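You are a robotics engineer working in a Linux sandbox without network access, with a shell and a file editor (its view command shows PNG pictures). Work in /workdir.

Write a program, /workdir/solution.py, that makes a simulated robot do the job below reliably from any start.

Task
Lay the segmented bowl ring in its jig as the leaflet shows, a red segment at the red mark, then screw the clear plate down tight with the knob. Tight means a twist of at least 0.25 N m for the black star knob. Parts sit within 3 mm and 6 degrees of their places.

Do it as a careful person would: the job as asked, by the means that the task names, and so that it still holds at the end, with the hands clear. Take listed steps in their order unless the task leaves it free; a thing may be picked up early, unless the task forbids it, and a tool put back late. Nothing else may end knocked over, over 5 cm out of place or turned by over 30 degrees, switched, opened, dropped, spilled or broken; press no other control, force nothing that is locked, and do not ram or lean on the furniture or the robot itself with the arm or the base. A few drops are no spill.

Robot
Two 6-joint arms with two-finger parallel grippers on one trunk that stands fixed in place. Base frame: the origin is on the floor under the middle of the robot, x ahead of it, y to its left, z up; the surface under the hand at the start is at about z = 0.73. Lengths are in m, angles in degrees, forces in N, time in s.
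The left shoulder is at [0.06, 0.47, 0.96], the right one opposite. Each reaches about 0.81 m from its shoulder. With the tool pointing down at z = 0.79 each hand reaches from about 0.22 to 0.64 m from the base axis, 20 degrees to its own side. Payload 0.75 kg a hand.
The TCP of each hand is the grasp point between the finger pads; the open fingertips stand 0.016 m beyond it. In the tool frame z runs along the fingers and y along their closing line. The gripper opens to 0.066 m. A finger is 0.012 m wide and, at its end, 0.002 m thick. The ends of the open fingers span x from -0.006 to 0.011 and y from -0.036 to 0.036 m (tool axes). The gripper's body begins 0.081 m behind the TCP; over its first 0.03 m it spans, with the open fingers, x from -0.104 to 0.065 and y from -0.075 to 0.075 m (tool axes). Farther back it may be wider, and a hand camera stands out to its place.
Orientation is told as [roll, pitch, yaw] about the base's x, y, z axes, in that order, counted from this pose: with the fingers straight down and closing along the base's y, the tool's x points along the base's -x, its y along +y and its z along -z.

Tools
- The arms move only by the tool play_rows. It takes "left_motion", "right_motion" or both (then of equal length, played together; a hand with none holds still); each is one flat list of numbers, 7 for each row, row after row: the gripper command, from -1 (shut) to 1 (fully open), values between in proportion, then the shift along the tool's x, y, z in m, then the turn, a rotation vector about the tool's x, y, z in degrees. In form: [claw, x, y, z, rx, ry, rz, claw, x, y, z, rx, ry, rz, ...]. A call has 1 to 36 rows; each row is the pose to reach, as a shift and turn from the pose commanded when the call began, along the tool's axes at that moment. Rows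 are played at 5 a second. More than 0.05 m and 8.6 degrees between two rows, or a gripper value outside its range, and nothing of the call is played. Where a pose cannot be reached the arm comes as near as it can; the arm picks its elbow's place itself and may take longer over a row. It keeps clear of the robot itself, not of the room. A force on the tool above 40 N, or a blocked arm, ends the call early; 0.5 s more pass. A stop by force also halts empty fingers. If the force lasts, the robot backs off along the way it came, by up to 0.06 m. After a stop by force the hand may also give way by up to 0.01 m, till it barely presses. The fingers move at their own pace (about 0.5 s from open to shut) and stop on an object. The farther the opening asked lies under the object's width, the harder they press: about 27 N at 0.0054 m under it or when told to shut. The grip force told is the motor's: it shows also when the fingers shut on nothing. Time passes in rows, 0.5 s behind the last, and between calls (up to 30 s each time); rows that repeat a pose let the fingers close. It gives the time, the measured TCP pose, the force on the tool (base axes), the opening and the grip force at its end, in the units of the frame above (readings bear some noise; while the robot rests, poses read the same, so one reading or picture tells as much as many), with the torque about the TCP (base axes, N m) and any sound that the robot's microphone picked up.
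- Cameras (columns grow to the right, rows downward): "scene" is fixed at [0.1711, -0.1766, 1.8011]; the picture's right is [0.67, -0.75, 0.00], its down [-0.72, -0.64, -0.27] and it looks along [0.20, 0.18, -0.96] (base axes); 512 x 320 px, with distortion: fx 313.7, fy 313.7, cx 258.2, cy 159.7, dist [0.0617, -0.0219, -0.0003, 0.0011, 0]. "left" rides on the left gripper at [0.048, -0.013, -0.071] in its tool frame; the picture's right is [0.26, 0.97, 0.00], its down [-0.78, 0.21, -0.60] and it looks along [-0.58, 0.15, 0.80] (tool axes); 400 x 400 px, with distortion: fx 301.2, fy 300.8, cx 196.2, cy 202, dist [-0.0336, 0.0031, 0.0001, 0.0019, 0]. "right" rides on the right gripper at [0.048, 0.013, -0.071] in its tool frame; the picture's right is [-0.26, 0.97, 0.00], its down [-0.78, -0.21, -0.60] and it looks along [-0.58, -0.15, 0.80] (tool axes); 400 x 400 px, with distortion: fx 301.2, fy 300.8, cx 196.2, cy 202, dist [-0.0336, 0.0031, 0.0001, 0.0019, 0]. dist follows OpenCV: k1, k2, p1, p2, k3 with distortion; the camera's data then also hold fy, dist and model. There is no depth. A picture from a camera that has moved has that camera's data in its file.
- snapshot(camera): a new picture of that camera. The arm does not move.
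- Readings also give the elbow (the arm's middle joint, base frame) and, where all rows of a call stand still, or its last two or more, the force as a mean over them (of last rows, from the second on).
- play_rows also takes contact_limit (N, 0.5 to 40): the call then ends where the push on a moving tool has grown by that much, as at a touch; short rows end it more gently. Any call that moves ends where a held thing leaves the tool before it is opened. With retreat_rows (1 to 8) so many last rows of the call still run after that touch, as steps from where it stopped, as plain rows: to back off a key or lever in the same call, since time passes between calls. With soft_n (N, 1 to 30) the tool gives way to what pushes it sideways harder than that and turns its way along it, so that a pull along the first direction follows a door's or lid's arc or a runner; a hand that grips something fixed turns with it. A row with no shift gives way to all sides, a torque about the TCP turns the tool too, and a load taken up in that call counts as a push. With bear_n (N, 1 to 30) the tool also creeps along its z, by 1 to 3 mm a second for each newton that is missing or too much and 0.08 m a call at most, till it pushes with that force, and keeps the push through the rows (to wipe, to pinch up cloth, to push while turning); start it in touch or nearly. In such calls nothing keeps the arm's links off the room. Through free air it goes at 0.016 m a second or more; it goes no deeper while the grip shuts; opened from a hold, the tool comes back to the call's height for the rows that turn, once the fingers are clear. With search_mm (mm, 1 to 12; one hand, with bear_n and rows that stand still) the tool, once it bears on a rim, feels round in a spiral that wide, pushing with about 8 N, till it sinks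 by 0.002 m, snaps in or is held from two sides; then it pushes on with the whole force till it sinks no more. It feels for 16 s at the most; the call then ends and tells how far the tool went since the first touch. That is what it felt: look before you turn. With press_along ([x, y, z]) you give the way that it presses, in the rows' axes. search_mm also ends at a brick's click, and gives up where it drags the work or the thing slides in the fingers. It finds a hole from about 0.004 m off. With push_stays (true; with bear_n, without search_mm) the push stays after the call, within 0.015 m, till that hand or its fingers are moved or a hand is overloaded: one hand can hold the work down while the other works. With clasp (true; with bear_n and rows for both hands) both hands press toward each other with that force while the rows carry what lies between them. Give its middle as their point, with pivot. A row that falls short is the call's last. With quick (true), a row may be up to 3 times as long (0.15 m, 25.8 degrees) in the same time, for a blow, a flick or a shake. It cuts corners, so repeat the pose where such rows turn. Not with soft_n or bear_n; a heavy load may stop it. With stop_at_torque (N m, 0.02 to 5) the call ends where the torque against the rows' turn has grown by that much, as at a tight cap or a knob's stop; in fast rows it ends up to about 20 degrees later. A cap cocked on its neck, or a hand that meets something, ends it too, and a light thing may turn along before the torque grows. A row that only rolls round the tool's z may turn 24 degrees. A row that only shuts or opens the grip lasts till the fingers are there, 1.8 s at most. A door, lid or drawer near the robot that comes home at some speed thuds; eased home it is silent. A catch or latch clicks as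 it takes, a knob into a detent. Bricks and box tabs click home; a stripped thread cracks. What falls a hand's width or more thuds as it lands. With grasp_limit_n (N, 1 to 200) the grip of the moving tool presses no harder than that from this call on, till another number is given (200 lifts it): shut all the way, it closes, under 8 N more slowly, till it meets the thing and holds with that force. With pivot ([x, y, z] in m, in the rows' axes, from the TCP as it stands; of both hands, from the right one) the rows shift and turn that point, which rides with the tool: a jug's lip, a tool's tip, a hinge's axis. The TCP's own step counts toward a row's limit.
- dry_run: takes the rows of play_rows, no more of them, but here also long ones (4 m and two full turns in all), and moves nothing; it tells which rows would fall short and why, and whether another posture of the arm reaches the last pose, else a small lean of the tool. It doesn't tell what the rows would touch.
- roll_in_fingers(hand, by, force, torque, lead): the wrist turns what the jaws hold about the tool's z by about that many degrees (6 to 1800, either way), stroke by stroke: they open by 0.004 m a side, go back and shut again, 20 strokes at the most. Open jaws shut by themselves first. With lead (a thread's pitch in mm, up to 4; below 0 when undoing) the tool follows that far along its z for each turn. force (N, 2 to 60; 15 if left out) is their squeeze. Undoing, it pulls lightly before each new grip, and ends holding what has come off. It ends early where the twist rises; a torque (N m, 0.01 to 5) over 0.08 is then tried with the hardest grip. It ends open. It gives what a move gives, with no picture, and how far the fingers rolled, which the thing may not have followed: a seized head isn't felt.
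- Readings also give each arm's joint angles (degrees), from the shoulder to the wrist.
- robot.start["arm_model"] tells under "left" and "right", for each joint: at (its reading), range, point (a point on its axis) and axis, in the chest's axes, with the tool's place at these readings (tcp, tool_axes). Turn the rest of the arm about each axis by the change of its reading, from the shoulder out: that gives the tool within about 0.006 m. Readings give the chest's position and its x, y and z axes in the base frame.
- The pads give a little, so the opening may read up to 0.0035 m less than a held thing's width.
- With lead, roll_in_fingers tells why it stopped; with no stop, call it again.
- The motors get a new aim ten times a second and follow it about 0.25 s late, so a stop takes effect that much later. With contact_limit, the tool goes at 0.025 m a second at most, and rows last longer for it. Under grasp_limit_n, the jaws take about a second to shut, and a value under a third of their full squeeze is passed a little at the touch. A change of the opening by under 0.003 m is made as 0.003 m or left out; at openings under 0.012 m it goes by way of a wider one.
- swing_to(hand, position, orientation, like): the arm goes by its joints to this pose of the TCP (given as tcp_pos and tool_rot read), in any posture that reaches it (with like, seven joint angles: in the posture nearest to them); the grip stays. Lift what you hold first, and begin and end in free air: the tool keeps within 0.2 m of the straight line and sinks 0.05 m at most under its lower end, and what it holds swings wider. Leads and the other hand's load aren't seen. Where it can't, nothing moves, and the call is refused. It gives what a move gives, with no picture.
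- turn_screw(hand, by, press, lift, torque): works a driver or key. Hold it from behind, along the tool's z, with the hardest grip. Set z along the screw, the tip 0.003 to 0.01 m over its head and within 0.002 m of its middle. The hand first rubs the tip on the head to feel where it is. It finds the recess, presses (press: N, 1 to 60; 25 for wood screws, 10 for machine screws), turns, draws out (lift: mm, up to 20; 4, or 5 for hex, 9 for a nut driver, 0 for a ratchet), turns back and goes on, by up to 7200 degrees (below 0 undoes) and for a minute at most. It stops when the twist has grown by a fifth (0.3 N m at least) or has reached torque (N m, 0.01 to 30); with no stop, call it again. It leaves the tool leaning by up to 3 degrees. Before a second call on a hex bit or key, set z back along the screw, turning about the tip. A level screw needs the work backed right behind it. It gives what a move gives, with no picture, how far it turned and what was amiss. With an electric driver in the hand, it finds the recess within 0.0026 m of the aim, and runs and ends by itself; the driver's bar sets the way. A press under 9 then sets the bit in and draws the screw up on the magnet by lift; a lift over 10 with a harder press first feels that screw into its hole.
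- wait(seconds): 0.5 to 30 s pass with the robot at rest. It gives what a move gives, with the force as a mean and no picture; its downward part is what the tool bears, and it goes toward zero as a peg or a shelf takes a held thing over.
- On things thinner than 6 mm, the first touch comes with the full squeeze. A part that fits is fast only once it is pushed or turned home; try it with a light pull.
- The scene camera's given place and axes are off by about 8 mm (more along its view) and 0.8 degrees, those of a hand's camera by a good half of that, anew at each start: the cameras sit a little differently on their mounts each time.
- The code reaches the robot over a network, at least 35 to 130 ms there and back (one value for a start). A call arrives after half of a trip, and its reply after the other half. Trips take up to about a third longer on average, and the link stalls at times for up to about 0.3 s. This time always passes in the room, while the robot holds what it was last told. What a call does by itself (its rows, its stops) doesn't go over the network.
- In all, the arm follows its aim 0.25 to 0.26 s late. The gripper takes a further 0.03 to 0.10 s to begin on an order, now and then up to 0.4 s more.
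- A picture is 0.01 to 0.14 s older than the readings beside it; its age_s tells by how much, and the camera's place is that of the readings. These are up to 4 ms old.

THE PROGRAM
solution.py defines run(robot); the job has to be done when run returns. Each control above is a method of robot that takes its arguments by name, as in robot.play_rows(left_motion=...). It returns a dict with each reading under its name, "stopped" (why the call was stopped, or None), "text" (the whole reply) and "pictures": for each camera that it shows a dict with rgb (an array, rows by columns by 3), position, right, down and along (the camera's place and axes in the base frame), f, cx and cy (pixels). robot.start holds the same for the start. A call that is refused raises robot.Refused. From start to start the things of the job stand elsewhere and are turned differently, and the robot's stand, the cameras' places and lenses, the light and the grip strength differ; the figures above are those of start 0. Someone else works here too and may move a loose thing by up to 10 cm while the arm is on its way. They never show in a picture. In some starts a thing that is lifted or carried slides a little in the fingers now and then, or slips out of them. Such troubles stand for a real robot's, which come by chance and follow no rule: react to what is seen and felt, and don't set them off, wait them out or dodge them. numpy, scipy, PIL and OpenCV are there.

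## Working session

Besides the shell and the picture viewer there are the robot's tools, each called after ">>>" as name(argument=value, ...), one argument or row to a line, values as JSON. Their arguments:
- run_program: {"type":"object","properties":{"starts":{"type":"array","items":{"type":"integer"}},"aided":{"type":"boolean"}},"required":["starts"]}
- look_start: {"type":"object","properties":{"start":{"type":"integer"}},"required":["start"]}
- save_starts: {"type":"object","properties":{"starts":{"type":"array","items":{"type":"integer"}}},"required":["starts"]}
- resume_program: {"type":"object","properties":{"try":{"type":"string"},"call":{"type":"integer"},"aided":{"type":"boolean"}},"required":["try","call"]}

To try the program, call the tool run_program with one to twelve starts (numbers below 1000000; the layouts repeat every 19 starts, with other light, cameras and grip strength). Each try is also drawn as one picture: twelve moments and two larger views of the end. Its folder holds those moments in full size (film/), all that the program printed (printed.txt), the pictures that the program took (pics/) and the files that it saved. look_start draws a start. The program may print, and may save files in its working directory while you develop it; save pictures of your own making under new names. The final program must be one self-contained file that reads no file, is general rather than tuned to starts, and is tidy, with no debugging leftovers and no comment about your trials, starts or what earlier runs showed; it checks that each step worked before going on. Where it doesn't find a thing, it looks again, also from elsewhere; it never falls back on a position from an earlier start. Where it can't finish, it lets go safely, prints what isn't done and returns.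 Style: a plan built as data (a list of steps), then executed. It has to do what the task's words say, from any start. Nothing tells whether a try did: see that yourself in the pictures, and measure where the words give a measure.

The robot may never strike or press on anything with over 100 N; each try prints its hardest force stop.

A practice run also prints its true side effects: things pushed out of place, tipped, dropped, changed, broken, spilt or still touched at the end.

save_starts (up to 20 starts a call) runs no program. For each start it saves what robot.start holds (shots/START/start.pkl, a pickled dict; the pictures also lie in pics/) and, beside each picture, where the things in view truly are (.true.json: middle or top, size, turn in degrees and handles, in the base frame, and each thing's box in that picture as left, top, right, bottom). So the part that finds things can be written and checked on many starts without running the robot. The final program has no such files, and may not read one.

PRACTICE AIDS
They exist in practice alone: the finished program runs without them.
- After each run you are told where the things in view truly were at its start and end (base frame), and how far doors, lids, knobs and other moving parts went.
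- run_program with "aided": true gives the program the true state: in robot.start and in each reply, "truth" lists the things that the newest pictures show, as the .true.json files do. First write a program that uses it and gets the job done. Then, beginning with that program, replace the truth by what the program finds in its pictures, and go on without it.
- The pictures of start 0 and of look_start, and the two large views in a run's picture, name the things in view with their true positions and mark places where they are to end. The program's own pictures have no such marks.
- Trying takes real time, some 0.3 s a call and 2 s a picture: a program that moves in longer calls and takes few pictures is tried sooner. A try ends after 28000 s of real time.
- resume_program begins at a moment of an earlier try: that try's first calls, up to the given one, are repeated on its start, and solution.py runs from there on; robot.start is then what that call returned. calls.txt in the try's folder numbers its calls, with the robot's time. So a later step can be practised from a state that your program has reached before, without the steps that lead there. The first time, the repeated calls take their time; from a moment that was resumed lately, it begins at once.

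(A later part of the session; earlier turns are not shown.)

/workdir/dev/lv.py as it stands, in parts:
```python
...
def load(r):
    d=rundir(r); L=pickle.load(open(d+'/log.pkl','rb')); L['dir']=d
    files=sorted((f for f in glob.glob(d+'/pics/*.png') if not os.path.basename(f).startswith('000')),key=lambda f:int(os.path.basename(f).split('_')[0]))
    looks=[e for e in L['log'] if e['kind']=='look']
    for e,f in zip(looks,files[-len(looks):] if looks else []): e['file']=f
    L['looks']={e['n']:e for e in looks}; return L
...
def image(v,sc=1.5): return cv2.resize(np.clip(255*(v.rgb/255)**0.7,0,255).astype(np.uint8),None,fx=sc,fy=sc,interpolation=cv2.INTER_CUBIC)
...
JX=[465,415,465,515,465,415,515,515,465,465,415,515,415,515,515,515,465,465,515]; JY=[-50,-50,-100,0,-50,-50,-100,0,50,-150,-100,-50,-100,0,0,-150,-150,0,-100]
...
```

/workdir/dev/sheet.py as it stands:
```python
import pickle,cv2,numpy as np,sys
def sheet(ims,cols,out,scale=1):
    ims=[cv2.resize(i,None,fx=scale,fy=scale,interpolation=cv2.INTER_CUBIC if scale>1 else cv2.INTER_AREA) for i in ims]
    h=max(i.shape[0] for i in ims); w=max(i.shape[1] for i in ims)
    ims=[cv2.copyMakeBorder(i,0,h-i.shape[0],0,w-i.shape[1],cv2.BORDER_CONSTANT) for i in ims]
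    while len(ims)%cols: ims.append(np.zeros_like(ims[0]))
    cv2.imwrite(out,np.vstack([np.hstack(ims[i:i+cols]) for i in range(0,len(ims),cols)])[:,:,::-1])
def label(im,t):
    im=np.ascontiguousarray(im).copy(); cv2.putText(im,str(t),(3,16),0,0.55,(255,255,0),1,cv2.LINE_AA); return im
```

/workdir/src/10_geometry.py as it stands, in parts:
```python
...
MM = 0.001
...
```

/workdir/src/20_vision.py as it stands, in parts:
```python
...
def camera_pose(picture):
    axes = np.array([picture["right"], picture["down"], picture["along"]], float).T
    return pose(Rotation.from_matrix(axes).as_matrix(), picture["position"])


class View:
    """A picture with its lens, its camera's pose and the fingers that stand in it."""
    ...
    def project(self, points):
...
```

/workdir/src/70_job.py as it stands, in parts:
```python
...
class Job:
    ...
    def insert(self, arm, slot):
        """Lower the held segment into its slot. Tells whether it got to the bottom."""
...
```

>>> run_program(
  starts=[100,101,102,103,104,105,106,107,108,109,110,111],
  aided=false,
)

```text
start 100: the program ran to its end; ended at 1263 s after 597 calls; force stops 0; side effects: none; picture: runs/043_start100/film.png
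truly, at the start (base frame, m): red segment middle [0.415, 0.152, 0.741], turned -111.0 degrees; pale segment middle [0.245, -0.08, 0.741], turned 64.0 degrees; dark segment middle [0.339, 0.081, 0.741], turned 64.0 degrees; pale segment middle [0.29, -0.219, 0.741], turned -108.0 degrees; red segment middle [0.457, -0.272, 0.741], turned -166.0 degrees; pale segment middle [0.262, 0.277, 0.741], turned -65.0 degrees; dark segment middle [0.301, -0.322, 0.741], turned -48.0 degrees; pale segment middle [0.253, 0.209, 0.741], turned -108.0 degrees; red segment middle [0.3, -0.449, 0.741], turned -137.0 degrees; pale segment middle [0.491, 0.196, 0.741], turned -15.0 degrees; dark segment middle [0.387, -0.243, 0.741], turned 77.0 degrees; pale segment middle [0.292, 0.003, 0.741], turned -84.0 degrees; clear press plate middle [0.634, 0.223, 0.742], turned -26.0 degrees; black star knob middle [0.455, -0.208, 0.742], turned 5.0 degrees; ring leaflet middle [0.645, -0.115, 0.863], turned -87.0 degrees; hardwood dowel middle [0.655, -0.127, 1.274], turned -90.0 degrees
truly, at the end (base frame, m): red segment middle [0.447, 0.003, 0.756], turned 150.0 degrees; pale segment middle [0.416, -0.112, 0.756], turned 0.0 degrees; dark segment middle [0.384, 0.004, 0.756], turned -150.0 degrees; pale segment middle [0.469, -0.081, 0.756], turned 60.0 degrees; red segment middle [0.353, -0.049, 0.756], turned -90.0 degrees; pale segment middle [0.415, 0.012, 0.756], turned -180.0 degrees; dark segment middle [0.384, -0.104, 0.756], turned -30.0 degrees; pale segment middle [0.361, -0.019, 0.756], turned -120.0 degrees; red segment middle [0.447, -0.103, 0.756], turned 30.0 degrees; pale segment middle [0.469, -0.019, 0.756], turned 120.0 degrees; dark segment middle [0.477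, -0.05, 0.756], turned 90.0 degrees; pale segment middle [0.362, -0.081, 0.756], turned -60.0 degrees; clear press plate middle [0.415, -0.049, 0.779], turned -83.0 degrees; black star knob middle [0.415, -0.051, 0.803], turned -12.0 degrees; pale cross head middle [0.465, 0.545, 0.753], turned -12.0 degrees; long pale square blank middle [0.6, 0.43, 1.288], turned -88.0 degrees
[594] twist 0.46 at 44 [ 0.95 -1.27 61.37] 61.0 0.0378
calls 597 t 1262.6 cpu 45

start 101: the program ran to its end; ended at 1400 s after 658 calls; force stops 0; side effects: none; picture: runs/043_start101/film.png
truly, at the start (base frame, m): red segment middle [0.462, 0.092, 0.741], turned -91.0 degrees; pale segment middle [0.467, -0.222, 0.741], turned 71.0 degrees; dark segment middle [0.335, -0.12, 0.741], turned -143.0 degrees; pale segment middle [0.384, -0.315, 0.741], turned -143.0 degrees; red segment middle [0.572, -0.477, 0.741], turned -153.0 degrees; pale segment middle [0.412, 0.168, 0.741], turned 23.0 degrees; dark segment middle [0.337, -0.241, 0.741], turned -10.0 degrees; pale segment middle [0.338, 0.136, 0.741], turned 45.0 degrees; red segment middle [0.415, -0.441, 0.741], turned -97.0 degrees; pale segment middle [0.449, 0.255, 0.741], turned -102.0 degrees; dark segment middle [0.359, -0.405, 0.741], turned -153.0 degrees; pale segment middle [0.406, 0.061, 0.741], turned -42.0 degrees; clear press plate middle [0.599, 0.173, 0.742], turned -143.0 degrees; black star knob middle [0.537, -0.271, 0.742], turned 91.0 degrees; dark wooden button middle [0.415, 0.48, 0.749], turned -90.0 degrees; ring leaflet middle [0.761, -0.178, 0.863], turned -88.0 degrees
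truly, at the end (base frame, m): red segment middle [0.546, -0.046, 0.756], turned 150.0 degrees; pale segment middle [0.568, -0.069, 0.756], turned 120.0 degrees; dark segment middle [0.577, -0.1, 0.756], turned 90.0 degrees; pale segment middle [0.569, -0.131, 0.756], turned 60.0 degrees; red segment middle [0.453, -0.1, 0.756], turned -90.0 degrees; pale segment middle [0.461, -0.068, 0.756], turned -120.0 degrees; dark segment middle [0.485, -0.046, 0.756], turned -150.0 degrees; pale segment middle [0.515, -0.162, 0.756], turned 0.0 degrees; red segment middle [0.546, -0.154, 0.756], turned 30.0 degrees; pale segment middle [0.461, -0.131, 0.756], turned -60.0 degrees; dark segment middle [0.483, -0.153, 0.756], turned -30.0 degrees; pale segment middle [0.515, -0.038, 0.756], turned -180.0 degrees; clear press plate middle [0.516, -0.099, 0.779], turned 166.0 degrees; black star knob middle [0.516, -0.1, 0.803], turned 95.0 degrees; dark wooden button middle [0.415, 0.48, 0.749], turned -90.0 degrees; brass cap nut middle [0.415, 0.525, 0.758], turned -90.0 degrees
[655] twist 0.51 at 62 [ 0.87  3.52 62.56] 61.0 0.0375
calls 658 t 1400.1 cpu 45

start 102: the program ran to its end; ended at 1376 s after 650 calls; force stops 0; side effects: none; picture: runs/043_start102/film.png
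truly, at the start (base frame, m): red segment middle [0.456, 0.231, 0.741], turned -114.0 degrees; pale segment middle [0.494, -0.175, 0.741], turned -144.0 degrees; dark segment middle [0.35, 0.041, 0.741], turned -53.0 degrees; pale segment middle [0.347, -0.246, 0.741], turned 65.0 degrees; red segment middle [0.425, -0.381, 0.741], turned -27.0 degrees; pale segment middle [0.339, 0.284, 0.741], turned -57.0 degrees; dark segment middle [0.347, -0.049, 0.741], turned -142.0 degrees; pale segment middle [0.514, 0.129, 0.741], turned 21.0 degrees; red segment middle [0.358, -0.357, 0.741], turned 105.0 degrees; pale segment middle [0.454, 0.367, 0.741], turned -104.0 degrees; dark segment middle [0.604, -0.225, 0.741], turned 120.0 degrees; pale segment middle [0.405, 0.159, 0.741], turned -140.0 degrees; clear press plate middle [0.601, 0.293, 0.742], turned -93.0 degrees; black star knob middle [0.584, -0.126, 0.742], turned -95.0 degrees
truly, at the end (base frame, m): red segment middle [0.453, 0.0, 0.756], turned -90.0 degrees; pale segment middle [0.516, -0.062, 0.756], turned 0.0 degrees; dark segment middle [0.485, -0.054, 0.756], turned -30.0 degrees; pale segment middle [0.569, -0.032, 0.756], turned 60.0 degrees; red segment middle [0.546, -0.054, 0.756], turned 30.0 degrees; pale segment middle [0.515, 0.062, 0.756], turned 180.0 degrees; dark segment middle [0.577, -0.001, 0.756], turned 90.0 degrees; pale segment middle [0.462, -0.031, 0.756], turned -60.0 degrees; red segment middle [0.546, 0.053, 0.756], turned 150.0 degrees; pale segment middle [0.461, 0.031, 0.756], turned -120.0 degrees; dark segment middle [0.484, 0.053, 0.756], turned -150.0 degrees; pale segment middle [0.569, 0.03, 0.756], turned 120.0 degrees; clear press plate middle [0.516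, 0.0, 0.779], turned -46.0 degrees; black star knob middle [0.514, 0.0, 0.803], turned -134.0 degrees; dark wooden button middle [0.415, 0.58, 0.749], turned -90.0 degrees; brass cap nut middle [0.415, 0.625, 0.758], turned -90.0 degrees
[647] twist 0.51 at 54 [-0.74 -1.15 62.36] 61.0 0.0375
calls 650 t 1375.8 cpu 39

start 103: the program ran to its end; ended at 1241 s after 589 calls; force stops 0; side effects: none; picture: runs/043_start103/film.png
truly, at the start (base frame, m): red segment middle [0.43, 0.334, 0.741], turned -146.0 degrees; pale segment middle [0.333, -0.1, 0.741], turned 45.0 degrees; dark segment middle [0.276, 0.102, 0.741], turned -88.0 degrees; pale segment middle [0.32, -0.17, 0.741], turned 11.0 degrees; red segment middle [0.459, -0.178, 0.741], turned 8.0 degrees; pale segment middle [0.3, 0.463, 0.741], turned -53.0 degrees; dark segment middle [0.289, -0.025, 0.741], turned 123.0 degrees; pale segment middle [0.328, 0.353, 0.741], turned 85.0 degrees; red segment middle [0.301, -0.253, 0.741], turned 145.0 degrees; pale segment middle [0.342, 0.292, 0.741], turned 75.0 degrees; dark segment middle [0.451, -0.104, 0.741], turned 161.0 degrees; pale segment middle [0.392, 0.18, 0.741], turned -40.0 degrees; clear press plate middle [0.568, 0.318, 0.742], turned -98.0 degrees; black star knob middle [0.517, -0.137, 0.742], turned -86.0 degrees; ring leaflet middle [0.687, -0.012, 0.863], turned -88.0 degrees; dark wooden button middle [0.365, 0.63, 0.749], turned -90.0 degrees
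truly, at the end (base frame, m): red segment middle [0.403, 0.051, 0.756], turned -90.0 degrees; pale segment middle [0.464, -0.012, 0.756], turned 0.0 degrees; dark segment middle [0.433, -0.004, 0.756], turned -31.0 degrees; pale segment middle [0.519, 0.019, 0.756], turned 60.0 degrees; red segment middle [0.495, -0.005, 0.756], turned 29.0 degrees; pale segment middle [0.412, 0.081, 0.756], turned -120.0 degrees; dark segment middle [0.527, 0.051, 0.756], turned 90.0 degrees; pale segment middle [0.466, 0.112, 0.756], turned 180.0 degrees; red segment middle [0.496, 0.104, 0.756], turned 150.0 degrees; pale segment middle [0.519, 0.081, 0.756], turned 120.0 degrees; dark segment middle [0.434, 0.104, 0.756], turned -150.0 degrees; pale segment middle [0.411, 0.019, 0.756], turned -60.0 degrees; clear press plate middle [0.465, 0.051, 0.779], turned 129.0 degrees; black star knob middle [0.465, 0.049, 0.803], turned 23.0 degrees; fittings block middle [0.365, 0.7, 0.74], turned -90.0 degrees; pale cross head middle [0.515, 0.645, 0.753], turned -12.0 degrees
[73] Trying again: the red part was not where it had been
[586] twist 0.50 at 10 [-0.74 -0.15 62.33] 61.0 0.0377
calls 589 t 1241.3 cpu 43

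start 104: the program ran to its end; ended at 1265 s after 616 calls; force stops 0; side effects: none; picture: runs/043_start104/film.png
truly, at the start (base frame, m): red segment middle [0.365, 0.115, 0.741], turned 153.0 degrees; pale segment middle [0.312, -0.185, 0.741], turned -22.0 degrees; dark segment middle [0.311, -0.061, 0.741], turned 13.0 degrees; pale segment middle [0.374, -0.321, 0.741], turned -108.0 degrees; red segment middle [0.377, -0.508, 0.741], turned -53.0 degrees; pale segment middle [0.276, 0.124, 0.741], turned 17.0 degrees; dark segment middle [0.295, -0.33, 0.741], turned 97.0 degrees; pale segment middle [0.377, -0.005, 0.741], turned -1.0 degrees; red segment middle [0.478, -0.461, 0.741], turned 88.0 degrees; pale segment middle [0.374, 0.285, 0.741], turned 121.0 degrees; dark segment middle [0.424, -0.276, 0.741], turned -81.0 degrees; pale segment middle [0.355, 0.049, 0.741], turned -83.0 degrees; clear press plate middle [0.537, 0.1, 0.742], turned -90.0 degrees; black star knob middle [0.569, -0.346, 0.742], turned -99.0 degrees; timber offcut middle [0.7, -0.165, 1.277], turned -85.0 degrees; hardwood dowel middle [0.705, -0.227, 1.274], turned -90.0 degrees
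truly, at the end (base frame, m): red segment middle [0.497, -0.096, 0.756], turned 150.0 degrees; pale segment middle [0.466, -0.088, 0.756], turned 180.0 degrees; dark segment middle [0.435, -0.204, 0.756], turned -30.0 degrees; pale segment middle [0.519, -0.119, 0.756], turned 120.0 degrees; red segment middle [0.496, -0.203, 0.756], turned 30.0 degrees; pale segment middle [0.412, -0.118, 0.756], turned -120.0 degrees; dark segment middle [0.435, -0.096, 0.756], turned -150.0 degrees; pale segment middle [0.519, -0.181, 0.756], turned 61.0 degrees; red segment middle [0.403, -0.149, 0.756], turned -90.0 degrees; pale segment middle [0.412, -0.181, 0.756], turned -60.0 degrees; dark segment middle [0.527, -0.149, 0.756], turned 90.0 degrees; pale segment middle [0.465, -0.212, 0.756], turned 0.0 degrees; clear press plate middle [0.464, -0.15, 0.779], turned 94.0 degrees; black star knob middle [0.464, -0.15, 0.803], turned -86.0 degrees; brass cap nut middle [0.365, 0.475, 0.758], turned -90.0 degrees; brass ferrule middle [0.365, 0.522, 0.757], turned -90.0 degrees
[613] twist 0.53 at 205 [ 0.11  1.17 61.89] 61.0 0.0377
calls 616 t 1264.8 cpu 41

start 105: the program ran to its end; ended at 1218 s after 589 calls; force stops 0; side effects: none; picture: runs/043_start105/film.png
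truly, at the start (base frame, m): red segment middle [0.343, 0.082, 0.741], turned 5.0 degrees; pale segment middle [0.358, -0.303, 0.741], turned -135.0 degrees; dark segment middle [0.221, 0.086, 0.741], turned 135.0 degrees; pale segment middle [0.358, -0.23, 0.741], turned 16.0 degrees; red segment middle [0.411, -0.43, 0.741], turned -179.0 degrees; pale segment middle [0.333, 0.242, 0.741], turned -84.0 degrees; dark segment middle [0.252, -0.202, 0.741], turned -148.0 degrees; pale segment middle [0.241, 0.161, 0.741], turned -64.0 degrees; red segment middle [0.252, -0.455, 0.741], turned 65.0 degrees; pale segment middle [0.333, 0.181, 0.741], turned -74.0 degrees; dark segment middle [0.343, -0.366, 0.741], turned 47.0 degrees; pale segment middle [0.281, 0.019, 0.741], turned 179.0 degrees; clear press plate middle [0.468, 0.083, 0.742], turned -85.0 degrees; black star knob middle [0.489, -0.349, 0.742], turned -139.0 degrees; ring leaflet middle [0.684, -0.1, 0.863], turned -90.0 degrees; hardwood dowel middle [0.655, -0.177, 1.274], turned -90.0 degrees
truly, at the end (base frame, m): red segment middle [0.446, -0.046, 0.756], turned 150.0 degrees; pale segment middle [0.468, -0.069, 0.756], turned 120.0 degrees; dark segment middle [0.384, -0.046, 0.756], turned -150.0 degrees; pale segment middle [0.416, -0.162, 0.756], turned 0.0 degrees; red segment middle [0.353, -0.1, 0.756], turned -91.0 degrees; pale segment middle [0.361, -0.068, 0.756], turned -120.0 degrees; dark segment middle [0.384, -0.154, 0.756], turned -30.0 degrees; pale segment middle [0.362, -0.131, 0.756], turned -60.0 degrees; red segment middle [0.447, -0.153, 0.756], turned 30.0 degrees; pale segment middle [0.415, -0.038, 0.756], turned 180.0 degrees; dark segment middle [0.477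, -0.1, 0.756], turned 90.0 degrees; pale segment middle [0.469, -0.13, 0.756], turned 60.0 degrees; clear press plate middle [0.414, -0.1, 0.779], turned 110.0 degrees; black star knob middle [0.414, -0.099, 0.803], turned -136.0 degrees; dark wooden button middle [0.315, 0.48, 0.749], turned -90.0 degrees; brass cap nut middle [0.315, 0.525, 0.758], turned -90.0 degrees
[152] Trying again: the dark part lies otherwise than it seemed
[586] twist 0.45 at 16 [-1.27  2.12 61.91] 61.0 0.0377
calls 589 t 1218.1 cpu 35

start 106: the program ran to its end; ended at 1388 s after 639 calls; force stops 0; side effects: none; picture: runs/043_start106/film.png
truly, at the start (base frame, m): red segment middle [0.409, 0.172, 0.741], turned 132.0 degrees; pale segment middle [0.355, -0.105, 0.741], turned 151.0 degrees; dark segment middle [0.361, 0.037, 0.741], turned 100.0 degrees; pale segment middle [0.415, -0.316, 0.741], turned -2.0 degrees; red segment middle [0.41, -0.37, 0.741], turned 18.0 degrees; pale segment middle [0.474, 0.308, 0.741], turned -11.0 degrees; dark segment middle [0.45, -0.183, 0.741], turned -115.0 degrees; pale segment middle [0.414, 0.243, 0.741], turned 129.0 degrees; red segment middle [0.525, -0.395, 0.741], turned 9.0 degrees; pale segment middle [0.373, 0.303, 0.741], turned 93.0 degrees; dark segment middle [0.384, -0.249, 0.741], turned -8.0 degrees; pale segment middle [0.575, 0.148, 0.741], turned -18.0 degrees; clear press plate middle [0.621, 0.281, 0.742], turned 20.0 degrees; black star knob middle [0.574, -0.179, 0.742], turned -33.0 degrees
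truly, at the end (base frame, m): red segment middle [0.547, 0.003, 0.756], turned 150.0 degrees; pale segment middle [0.569, -0.081, 0.756], turned 60.0 degrees; dark segment middle [0.577, -0.05, 0.756], turned 90.0 degrees; pale segment middle [0.516, -0.112, 0.756], turned 0.0 degrees; red segment middle [0.453, -0.05, 0.756], turned -90.0 degrees; pale segment middle [0.462, -0.081, 0.756], turned -60.0 degrees; dark segment middle [0.484, -0.104, 0.756], turned -30.0 degrees; pale segment middle [0.515, 0.012, 0.756], turned 179.0 degrees; red segment middle [0.547, -0.104, 0.756], turned 30.0 degrees; pale segment middle [0.569, -0.019, 0.756], turned 120.0 degrees; dark segment middle [0.484, 0.004, 0.756], turned -150.0 degrees; pale segment middle [0.462, -0.019, 0.756], turned -120.0 degrees; clear press plate middle [0.516, -0.05, 0.779], turned 66.0 degrees; black star knob middle [0.515, -0.051, 0.803], turned -19.0 degrees; dark wooden button middle [0.415, 0.53, 0.749], turned -90.0 degrees; brass cap nut middle [0.415, 0.575, 0.758], turned -90.0 degrees
[200] Trying again: the pale part lies otherwise than it seemed
[636] twist 0.45 at 92 [-1.76  0.31 57.38] 61.0 0.0378
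calls 639 t 1387.8 cpu 43

start 107: the program ran to its end; ended at 1280 s after 587 calls; force stops 0; side effects: none; picture: runs/043_start107/film.png
truly, at the start (base frame, m): red segment middle [0.291, 0.153, 0.741], turned 19.0 degrees; pale segment middle [0.27, -0.269, 0.741], turned 107.0 degrees; dark segment middle [0.228, 0.081, 0.741], turned -179.0 degrees; pale segment middle [0.334, -0.242, 0.741], turned 0.0 degrees; red segment middle [0.443, -0.497, 0.741], turned 81.0 degrees; pale segment middle [0.278, 0.22, 0.741], turned -65.0 degrees; dark segment middle [0.293, -0.336, 0.741], turned 59.0 degrees; pale segment middle [0.252, -0.029, 0.741], turned 10.0 degrees; red segment middle [0.27, -0.429, 0.741], turned 170.0 degrees; pale segment middle [0.379, 0.185, 0.741], turned 13.0 degrees; dark segment middle [0.372, -0.365, 0.741], turned 92.0 degrees; pale segment middle [0.295, 0.047, 0.741], turned -45.0 degrees; clear press plate middle [0.535, 0.145, 0.742], turned -106.0 degrees; black star knob middle [0.408, -0.232, 0.742], turned 81.0 degrees; ring leaflet middle [0.651, -0.224, 0.863], turned -86.0 degrees
truly, at the end (base frame, m): red segment middle [0.446, -0.046, 0.756], turned 150.0 degrees; pale segment middle [0.414, -0.162, 0.756], turned 0.0 degrees; dark segment middle [0.384, -0.046, 0.756], turned -150.0 degrees; pale segment middle [0.469, -0.069, 0.756], turned 120.0 degrees; red segment middle [0.445, -0.154, 0.756], turned 30.0 degrees; pale segment middle [0.362, -0.131, 0.756], turned -60.0 degrees; dark segment middle [0.477, -0.1, 0.756], turned 90.0 degrees; pale segment middle [0.469, -0.131, 0.756], turned 60.0 degrees; red segment middle [0.353, -0.1, 0.756], turned -90.0 degrees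; pale segment middle [0.362, -0.069, 0.756], turned -120.0 degrees; dark segment middle [0.384, -0.154, 0.756], turned -30.0 degrees; pale segment middle [0.415, -0.038, 0.756], turned -180.0 degrees; clear press plate middle [0.415, -0.1, 0.779], turned 70.0 degrees; black star knob middle [0.414, -0.101, 0.803], turned -39.0 degrees; dark wooden button middle [0.315, 0.48, 0.749], turned -90.0 degrees; brass cap nut middle [0.315, 0.525, 0.758], turned -90.0 degrees
[78] Trying again: the red part was not where it had been
[584] twist 0.45 at 25 [-0.18 -0.99 59.86] 61.0 0.038
calls 587 t 1279.6 cpu 44

start 108: the program ran to its end; ended at 1415 s after 673 calls; force stops 0; side effects: none; picture: runs/043_start108/film.png
truly, at the start (base frame, m): red segment middle [0.403, 0.222, 0.741], turned -87.0 degrees; pale segment middle [0.517, -0.125, 0.741], turned -165.0 degrees; dark segment middle [0.359, 0.073, 0.741], turned 51.0 degrees; pale segment middle [0.337, -0.202, 0.741], turned 76.0 degrees; red segment middle [0.424, -0.296, 0.741], turned -148.0 degrees; pale segment middle [0.419, 0.439, 0.741], turned -155.0 degrees; dark segment middle [0.336, -0.127, 0.741], turned -12.0 degrees; pale segment middle [0.348, 0.23, 0.741], turned 56.0 degrees; red segment middle [0.425, -0.358, 0.741], turned -67.0 degrees; pale segment middle [0.434, 0.321, 0.741], turned 94.0 degrees; dark segment middle [0.54, -0.297, 0.741], turned -140.0 degrees; pale segment middle [0.435, 0.157, 0.741], turned 139.0 degrees; clear press plate middle [0.61, 0.294, 0.742], turned -109.0 degrees; black star knob middle [0.553, -0.199, 0.742], turned -110.0 degrees; ring leaflet middle [0.725, -0.069, 0.863], turned -94.0 degrees
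truly, at the end (base frame, m): red segment middle [0.453, 0.001, 0.756], turned -90.0 degrees; pale segment middle [0.461, -0.031, 0.756], turned -61.0 degrees; dark segment middle [0.578, 0.0, 0.756], turned 90.0 degrees; pale segment middle [0.569, -0.031, 0.756], turned 60.0 degrees; red segment middle [0.545, -0.054, 0.756], turned 30.0 degrees; pale segment middle [0.516, 0.061, 0.756], turned 180.0 degrees; dark segment middle [0.484, -0.054, 0.756], turned -30.0 degrees; pale segment middle [0.461, 0.032, 0.756], turned -120.0 degrees; red segment middle [0.547, 0.053, 0.756], turned 150.0 degrees; pale segment middle [0.569, 0.031, 0.756], turned 120.0 degrees; dark segment middle [0.484, 0.054, 0.756], turned -150.0 degrees; pale segment middle [0.515, -0.062, 0.756], turned 0.0 degrees; clear press plate middle [0.515, 0.001, 0.779], turned -42.0 degrees; black star knob middle [0.516, 0.0, 0.803], turned 65.0 degrees; dark wooden button middle [0.415, 0.58, 0.749], turned -90.0 degrees; brass cap nut middle [0.415, 0.625, 0.758], turned -90.0 degrees
[670] twist 0.51 at 45 [ 0.24 -0.5  60.26] 61.0 0.0384
calls 673 t 1414.9 cpu 52

start 109: the program ran to its end; ended at 1302 s after 629 calls; force stops 0; side effects: none; picture: runs/043_start109/film.png
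truly, at the start (base frame, m): red segment middle [0.438, 0.252, 0.741], turned -129.0 degrees; pale segment middle [0.382, -0.034, 0.741], turned 12.0 degrees; dark segment middle [0.418, 0.16, 0.741], turned 160.0 degrees; pale segment middle [0.46, -0.152, 0.741], turned -81.0 degrees; red segment middle [0.518, -0.335, 0.741], turned -45.0 degrees; pale segment middle [0.4, 0.448, 0.741], turned 167.0 degrees; dark segment middle [0.36, -0.193, 0.741], turned 78.0 degrees; pale segment middle [0.408, 0.343, 0.741], turned 108.0 degrees; red segment middle [0.428, -0.319, 0.741], turned -73.0 degrees; pale segment middle [0.484, 0.342, 0.741], turned 96.0 degrees; dark segment middle [0.412, -0.264, 0.741], turned 173.0 degrees; pale segment middle [0.342, 0.051, 0.741], turned -84.0 degrees; clear press plate middle [0.564, 0.194, 0.742], turned 4.0 degrees; black star knob middle [0.534, -0.186, 0.742], turned -72.0 degrees
truly, at the end (base frame, m): red segment middle [0.546, 0.054, 0.756], turned 150.0 degrees; pale segment middle [0.569, -0.03, 0.756], turned 61.0 degrees; dark segment middle [0.484, 0.054, 0.756], turned -150.0 degrees; pale segment middle [0.515, -0.062, 0.756], turned 0.0 degrees; red segment middle [0.547, -0.053, 0.756], turned 30.0 degrees; pale segment middle [0.462, -0.031, 0.756], turned -60.0 degrees; dark segment middle [0.484, -0.054, 0.756], turned -30.0 degrees; pale segment middle [0.462, 0.031, 0.756], turned -120.0 degrees; red segment middle [0.453, 0.0, 0.756], turned -90.0 degrees; pale segment middle [0.515, 0.062, 0.756], turned -180.0 degrees; dark segment middle [0.577, 0.001, 0.756], turned 90.0 degrees; pale segment middle [0.569, 0.032, 0.756], turned 120.0 degrees; clear press plate middle [0.516, 0.001,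 0.779], turned 72.0 degrees; black star knob middle [0.515, -0.001, 0.803], turned -1.0 degrees; dark wooden button middle [0.415, 0.58, 0.749], turned -90.0 degrees; brass cap nut middle [0.415, 0.625, 0.758], turned -90.0 degrees
[102] Trying again: the red part did not come between the fingers as it should
[626] twist 0.50 at 49 [-4.92 -3.84 58.85] 61.0 0.0345
calls 629 t 1301.9 cpu 42

start 110: the program ran to its end; ended at 1367 s after 633 calls; force stops 0; side effects: none; picture: runs/043_start110/film.png
truly, at the start (base frame, m): red segment middle [0.398, 0.044, 0.741], turned -61.0 degrees; pale segment middle [0.564, -0.289, 0.741], turned 149.0 degrees; dark segment middle [0.366, -0.153, 0.741], turned -89.0 degrees; pale segment middle [0.386, -0.364, 0.741], turned 178.0 degrees; red segment middle [0.53, -0.525, 0.741], turned -25.0 degrees; pale segment middle [0.358, 0.177, 0.741], turned -85.0 degrees; dark segment middle [0.371, -0.221, 0.741], turned 170.0 degrees; pale segment middle [0.376, 0.124, 0.741], turned 1.0 degrees; red segment middle [0.383, -0.488, 0.741], turned 165.0 degrees; pale segment middle [0.531, 0.229, 0.741], turned -75.0 degrees; dark segment middle [0.485, -0.414, 0.741], turned 58.0 degrees; pale segment middle [0.459, 0.005, 0.741], turned 99.0 degrees; clear press plate middle [0.58, 0.091, 0.742], turned -81.0 degrees; black star knob middle [0.464, -0.283, 0.742], turned 13.0 degrees
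truly, at the end (base frame, m): red segment middle [0.547, -0.097, 0.756], turned 149.0 degrees; pale segment middle [0.569, -0.12, 0.756], turned 119.0 degrees; dark segment middle [0.484, -0.203, 0.756], turned -30.0 degrees; pale segment middle [0.569, -0.181, 0.756], turned 59.0 degrees; red segment middle [0.453, -0.149, 0.756], turned -90.0 degrees; pale segment middle [0.462, -0.118, 0.756], turned -120.0 degrees; dark segment middle [0.486, -0.095, 0.756], turned -152.0 degrees; pale segment middle [0.517, -0.088, 0.756], turned 179.0 degrees; red segment middle [0.546, -0.203, 0.756], turned 29.0 degrees; pale segment middle [0.461, -0.18, 0.756], turned -60.0 degrees; dark segment middle [0.577, -0.15, 0.756], turned 90.0 degrees; pale segment middle [0.515, -0.212, 0.756], turned 0.0 degrees; clear press plate middle [0.515, -0.15, 0.779], turned 148.0 degrees; black star knob middle [0.515, -0.149, 0.803], turned -153.0 degrees; brass cap nut middle [0.415, 0.475, 0.758], turned -90.0 degrees; dark wooden button middle [0.415, 0.43, 0.749], turned -90.0 degrees
[72] Trying again: the red part was not where it had been
[630] twist 0.53 at 56 [-0.94 -0.35 58.45] 61.0 0.0374
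calls 633 t 1366.6 cpu 57

start 111: the program ran to its end; ended at 1408 s after 671 calls; force stops 0; side effects: none; picture: runs/043_start111/film.png
truly, at the start (base frame, m): red segment middle [0.392, 0.096, 0.741], turned 27.0 degrees; pale segment middle [0.42, -0.304, 0.741], turned -29.0 degrees; dark segment middle [0.294, -0.09, 0.741], turned 54.0 degrees; pale segment middle [0.28, -0.451, 0.741], turned -86.0 degrees; red segment middle [0.476, -0.38, 0.741], turned 98.0 degrees; pale segment middle [0.331, 0.224, 0.741], turned -82.0 degrees; dark segment middle [0.342, -0.292, 0.741], turned 132.0 degrees; pale segment middle [0.304, 0.109, 0.741], turned 114.0 degrees; red segment middle [0.329, -0.538, 0.741], turned -82.0 degrees; pale segment middle [0.374, 0.17, 0.741], turned 11.0 degrees; dark segment middle [0.464, -0.441, 0.741], turned -5.0 degrees; pale segment middle [0.372, 0.019, 0.741], turned -1.0 degrees; clear press plate middle [0.532, 0.118, 0.742], turned -83.0 degrees; black star knob middle [0.542, -0.291, 0.742], turned 178.0 degrees; hardwood dowel middle [0.7, -0.303, 1.272], turned -90.0 degrees; safety goggles middle [0.7, -0.395, 1.297], turned -2.0 degrees
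truly, at the end (base frame, m): red segment middle [0.496, -0.096, 0.756], turned 150.0 degrees; pale segment middle [0.519, -0.118, 0.756], turned 120.0 degrees; dark segment middle [0.435, -0.204, 0.756], turned -30.0 degrees; pale segment middle [0.465, -0.088, 0.756], turned -180.0 degrees; red segment middle [0.403, -0.148, 0.756], turned -90.0 degrees; pale segment middle [0.411, -0.181, 0.756], turned -60.0 degrees; dark segment middle [0.435, -0.096, 0.756], turned -150.0 degrees; pale segment middle [0.466, -0.212, 0.756], turned 0.0 degrees; red segment middle [0.498, -0.203, 0.756], turned 31.0 degrees; pale segment middle [0.412, -0.118, 0.756], turned -120.0 degrees; dark segment middle [0.527, -0.149, 0.756], turned 91.0 degrees; pale segment middle [0.519, -0.18, 0.756], turned 61.0 degrees; clear press plate middle [0.464, -0.149, 0.779], turned 97.0 degrees; black star knob middle [0.465, -0.149, 0.803], turned 166.0 degrees; brass cap nut middle [0.365, 0.475, 0.758], turned -90.0 degrees; brass ferrule middle [0.365, 0.522, 0.757], turned -90.0 degrees
[267] Trying again: the pale part lies otherwise than it seemed
[668] twist 0.45 at 56 [ 1.09 -0.62 62.31] 61.0 0.0374
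calls 671 t 1407.9 cpu 42
```

```bash
cd /workdir; python3 dev/lv.py 043_start109 92 104 | cut -c1-190; python3 dev/lv.py 043_start109 570 630 -g twist | cut -c1-120 | tail -32
```

```text
93 r LOOK lay<attempt<run<run open 54.9
93   fit jig_edges sight_jig<seated<lay<atte 118 0.96 d [ 0.2  0.  -0.  -0.3  0.5 -0.2]
93   fit jig_edges sight_jig<seated<lay<atte 118 0.96 d [ 0.1  0.   0.  -0.2  0.4 -0.2]
93   fit segment_edges seated<lay<attempt<run 75 0.96 d [-0.3  0.3 -0.3  0.3 -0.2 -0.5]
93 PRINT    seated 75 0.96 [-0.25 -0.26 -0.27  0.25  0.35 -0.48]
95 r travel<pick<fetch<lay                  at [   5.  -336.6   55. ] miss [ 0.1  0.  -0.   0.2 -1.  -0.2] 
96 r LOOK pick<fetch<lay<attempt open 66.0
96   fit segment_edges fit_part<find_upright<upr 52 1.00 d [ 0.  -0.   1.3 -2.  -2.2  0.2]
96   fit segment_edges fit_part<find_upright<upr 97 0.83 d [-0.   0.1  0.5 -1.8 -1.2 -2.4]
96   fit segment_edges fit_part<find_upright<upr 97 0.83 d [-0.   0.1  0.5 -1.9 -1.2 -2.4]
96   fit  fit_part<find_upright<upr 97 0.83 d [-0.   0.1  0.5 -1.8 -1.2 -2.4]
96   fit  fit_part<find_upright<upr 97 0.83 d [-0.   0.1  0.5 -1.9 -1.2 -2.4]
96   fit segment_edges fit_part<find_upright<upr 96 0.82 d [-0.1  0.   0.3 -2.5  1.3 -2.1]
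96   fit segment_edges fit_part<find_upright<upr 96 0.82 d [-0.1  0.   0.3 -2.5  1.3 -2.1]
96   fit  fit_part<find_upright<upr 96 0.82 d [-0.1  0.   0.3 -2.5  1.3 -2.1]
96   fit  fit_part<find_upright<upr 96 0.82 d [-0.1  0.   0.3 -2.5  1.3 -2.1]
96   fit segment_edges fit_part<find_upright<upr 15 0.16 d [-0.  -0.  -0.2 -1.4 -0.3  0.1]
96   fit segment_edges fit_part<find_upright<upr 28 0.24 d [ 0.  -0.   6.6 -2.1 -0.4 -0. ]
96   fit  fit_part<find_upright<upr 11 0.12 d [ 0.  -0.   0.8 -0.3  0.9  0.1]
96   fit  fit_part<find_upright<upr 16 0.18 d [ 0.  -0.   3.3 -1.2 -0.3  0.2]
97 r glide<pick<fetch<lay                   at [   1.9 -338.3   37.9] miss [-0.2  0.3  0.  -0.9 -0.6 -2.5] 
98 r glide<pick<fetch<lay                   at [   6.1 -336.1   31.4] miss [ 0.2 -0.4 -0.   3.2  1.6  2. ] 
99 r glide<pick<fetch<lay                   at [   5.3 -336.1   12.6] miss [ 0.3 -0.3 -0.1  2.5  1.7  2.2] 
102 r rise<let_go<pick<fetch                 at [   5.  -335.7   49.8] miss [ 0.1  0.2 -0.2 -0.5 -0.  -0.3] 
102 PRINT Trying again: the red part did not come between the fingers as it should
103 r rise<recover<attempt<run               at [   4.3 -334.9   89.9] miss [ 0.1  0.2 -0.2 -0.7  0.9  0. ] 
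104 r travel<look_at<looks<search            at [  -1.  -348.8  143.1] miss [ 0.2 -0.4 -0.1  2.1  1.6  3.2] 
584 PRINT twist -0.05 at 70 [-2.59 -0.43 62.28] 61.0 0.0354
585 PRINT twist 0.02 at 76 [-2.93 -0.15 62.05] 61.0 0.0354
591 PRINT twist 0.02 at 10 [-0.29 -2.76 63.12] 61.0 0.0357
592 PRINT twist 0.02 at 20 [-1.12 -3.1  63.01] 61.0 0.0357
593 PRINT twist 0.01 at 30 [-1.8  -2.72 63.08] 61.0 0.0357
594 PRINT twist -0.01 at 40 [-2.01 -2.41 62.82] 61.0 0.0357
595 PRINT twist 0.00 at 50 [-2.61 -1.86 63.21] 61.0 0.0354
596 PRINT twist -0.02 at 60 [-3.1  -1.44 63.02] 61.0 0.0354
597 PRINT twist -0.06 at 70 [-3.3  -0.58 62.88] 61.0 0.0354
598 PRINT twist -0.02 at 76 [-3.51 -0.41 63.02] 61.0 0.0354
602 PRINT twist -0.03 at 10 [-0.81 -3.43 60.82] 61.0 0.0354
603 PRINT twist -0.03 at 20 [-1.55 -3.18 60.72] 61.0 0.0354
604 PRINT twist -0.01 at 30 [-1.95 -3.02 60.76] 61.0 0.0354
605 PRINT twist -0.01 at 40 [-2.06 -2.4  60.52] 61.0 0.0351
606 PRINT twist -0.06 at 50 [-2.98 -1.79 60.48] 61.0 0.0351
607 PRINT twist 0.02 at 60 [-3.37 -1.08 60.52] 61.0 0.0351
608 PRINT twist 0.06 at 70 [-3.92 -0.73 60.56] 61.0 0.0348
609 PRINT twist 0.12 at 76 [-4.12 -0.21 60.52] 61.0 0.0345
613 PRINT twist 0.26 at 10 [-0.7  -3.98 61.81] 61.0 0.0348
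614 PRINT twist 0.26 at 13 [-1.29 -3.95 61.66] 61.0 0.0348
615 PRINT twist 0.27 at 16 [-1.45 -4.01 61.63] 61.0 0.0348
616 PRINT twist 0.31 at 19 [-1.43 -4.37 61.49] 61.0 0.0348
617 PRINT twist 0.27 at 22 [-1.47 -3.96 60.66] 61.0 0.0351
618 PRINT twist 0.31 at 25 [-2.26 -4.38 60.83] 61.0 0.0351
619 PRINT twist 0.34 at 28 [-2.15 -3.83 59.44] 61.0 0.0351
620 PRINT twist 0.40 at 31 [-2.5  -3.83 59.22] 61.0 0.0351
621 PRINT twist 0.40 at 34 [-2.76 -3.74 59.2 ] 61.0 0.0351
622 PRINT twist 0.25 at 37 [-3.63 -4.29 59.  ] 61.0 0.0345
623 PRINT twist 0.41 at 40 [-3.81 -4.1  58.6 ] 61.0 0.0345
624 PRINT twist 0.43 at 43 [-4.05 -3.94 58.71] 61.0 0.0345
625 PRINT twist 0.39 at 46 [-4.19 -3.84 58.75] 61.0 0.0345
626 PRINT twist 0.50 at 49 [-4.92 -3.84 58.85] 61.0 0.0345
```

```bash
cd /workdir && python3 dev/lv.py 043_start109 90 112 -p all -c 4 -s 0.9
```

```text
[93, 96, 105, 107]
```

View /workdir/dev/a.png

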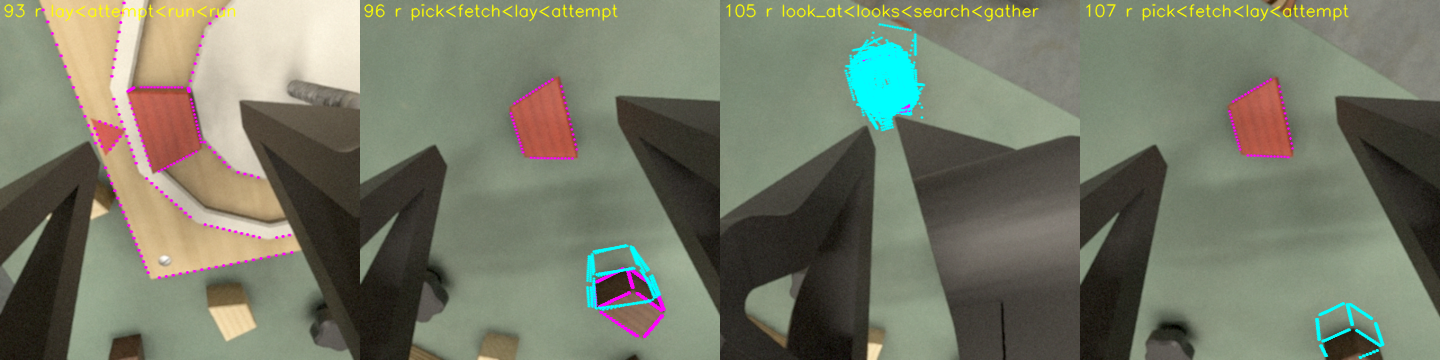

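```bash
cd /workdir && cat > dev/t46.py <<'EOF'
# rectified leaflet from the best picture of each layout
import sys; sys.path.insert(0,'/workdir/dev')
from lv import *
import json
ims={}
for d in sorted(glob.glob('../shots/*')):
    st=int(os.path.basename(d))
    if st%19 in ims: continue
    S=pickle.load(open(d+'/start.pkl','rb')); p=S['pictures']['scene']; v=View(p,camera_pose(p))
    T=[t for f in glob.glob(d+'/pics/*.true.json') for t in (lambda j:j if isinstance(j,list) else j.get('things',[]))(json.load(open(f))) if 'leaflet' in t['name']]
    c=np.array(T[0].get('centre',T[0].get('middle'))) if T else np.array([JX[st%19]*MM+.22,JY[st%19]*MM-.06,.863])
    u=v.project(c).astype(int); im=cv2.copyMakeBorder(image(v,1),60,60,60,60,0)[u[1]:u[1]+120,u[0]:u[0]+120]
    ims[st%19]=label(cv2.resize(im,None,fx=2,fy=2,interpolation=cv2.INTER_CUBIC),str(st))
sheet([ims[k] for k in sorted(ims)],7,'a.png')
EOF
ls shots | tr '\n' ' '; python3 dev/t46.py
```

```text
(no output)
```

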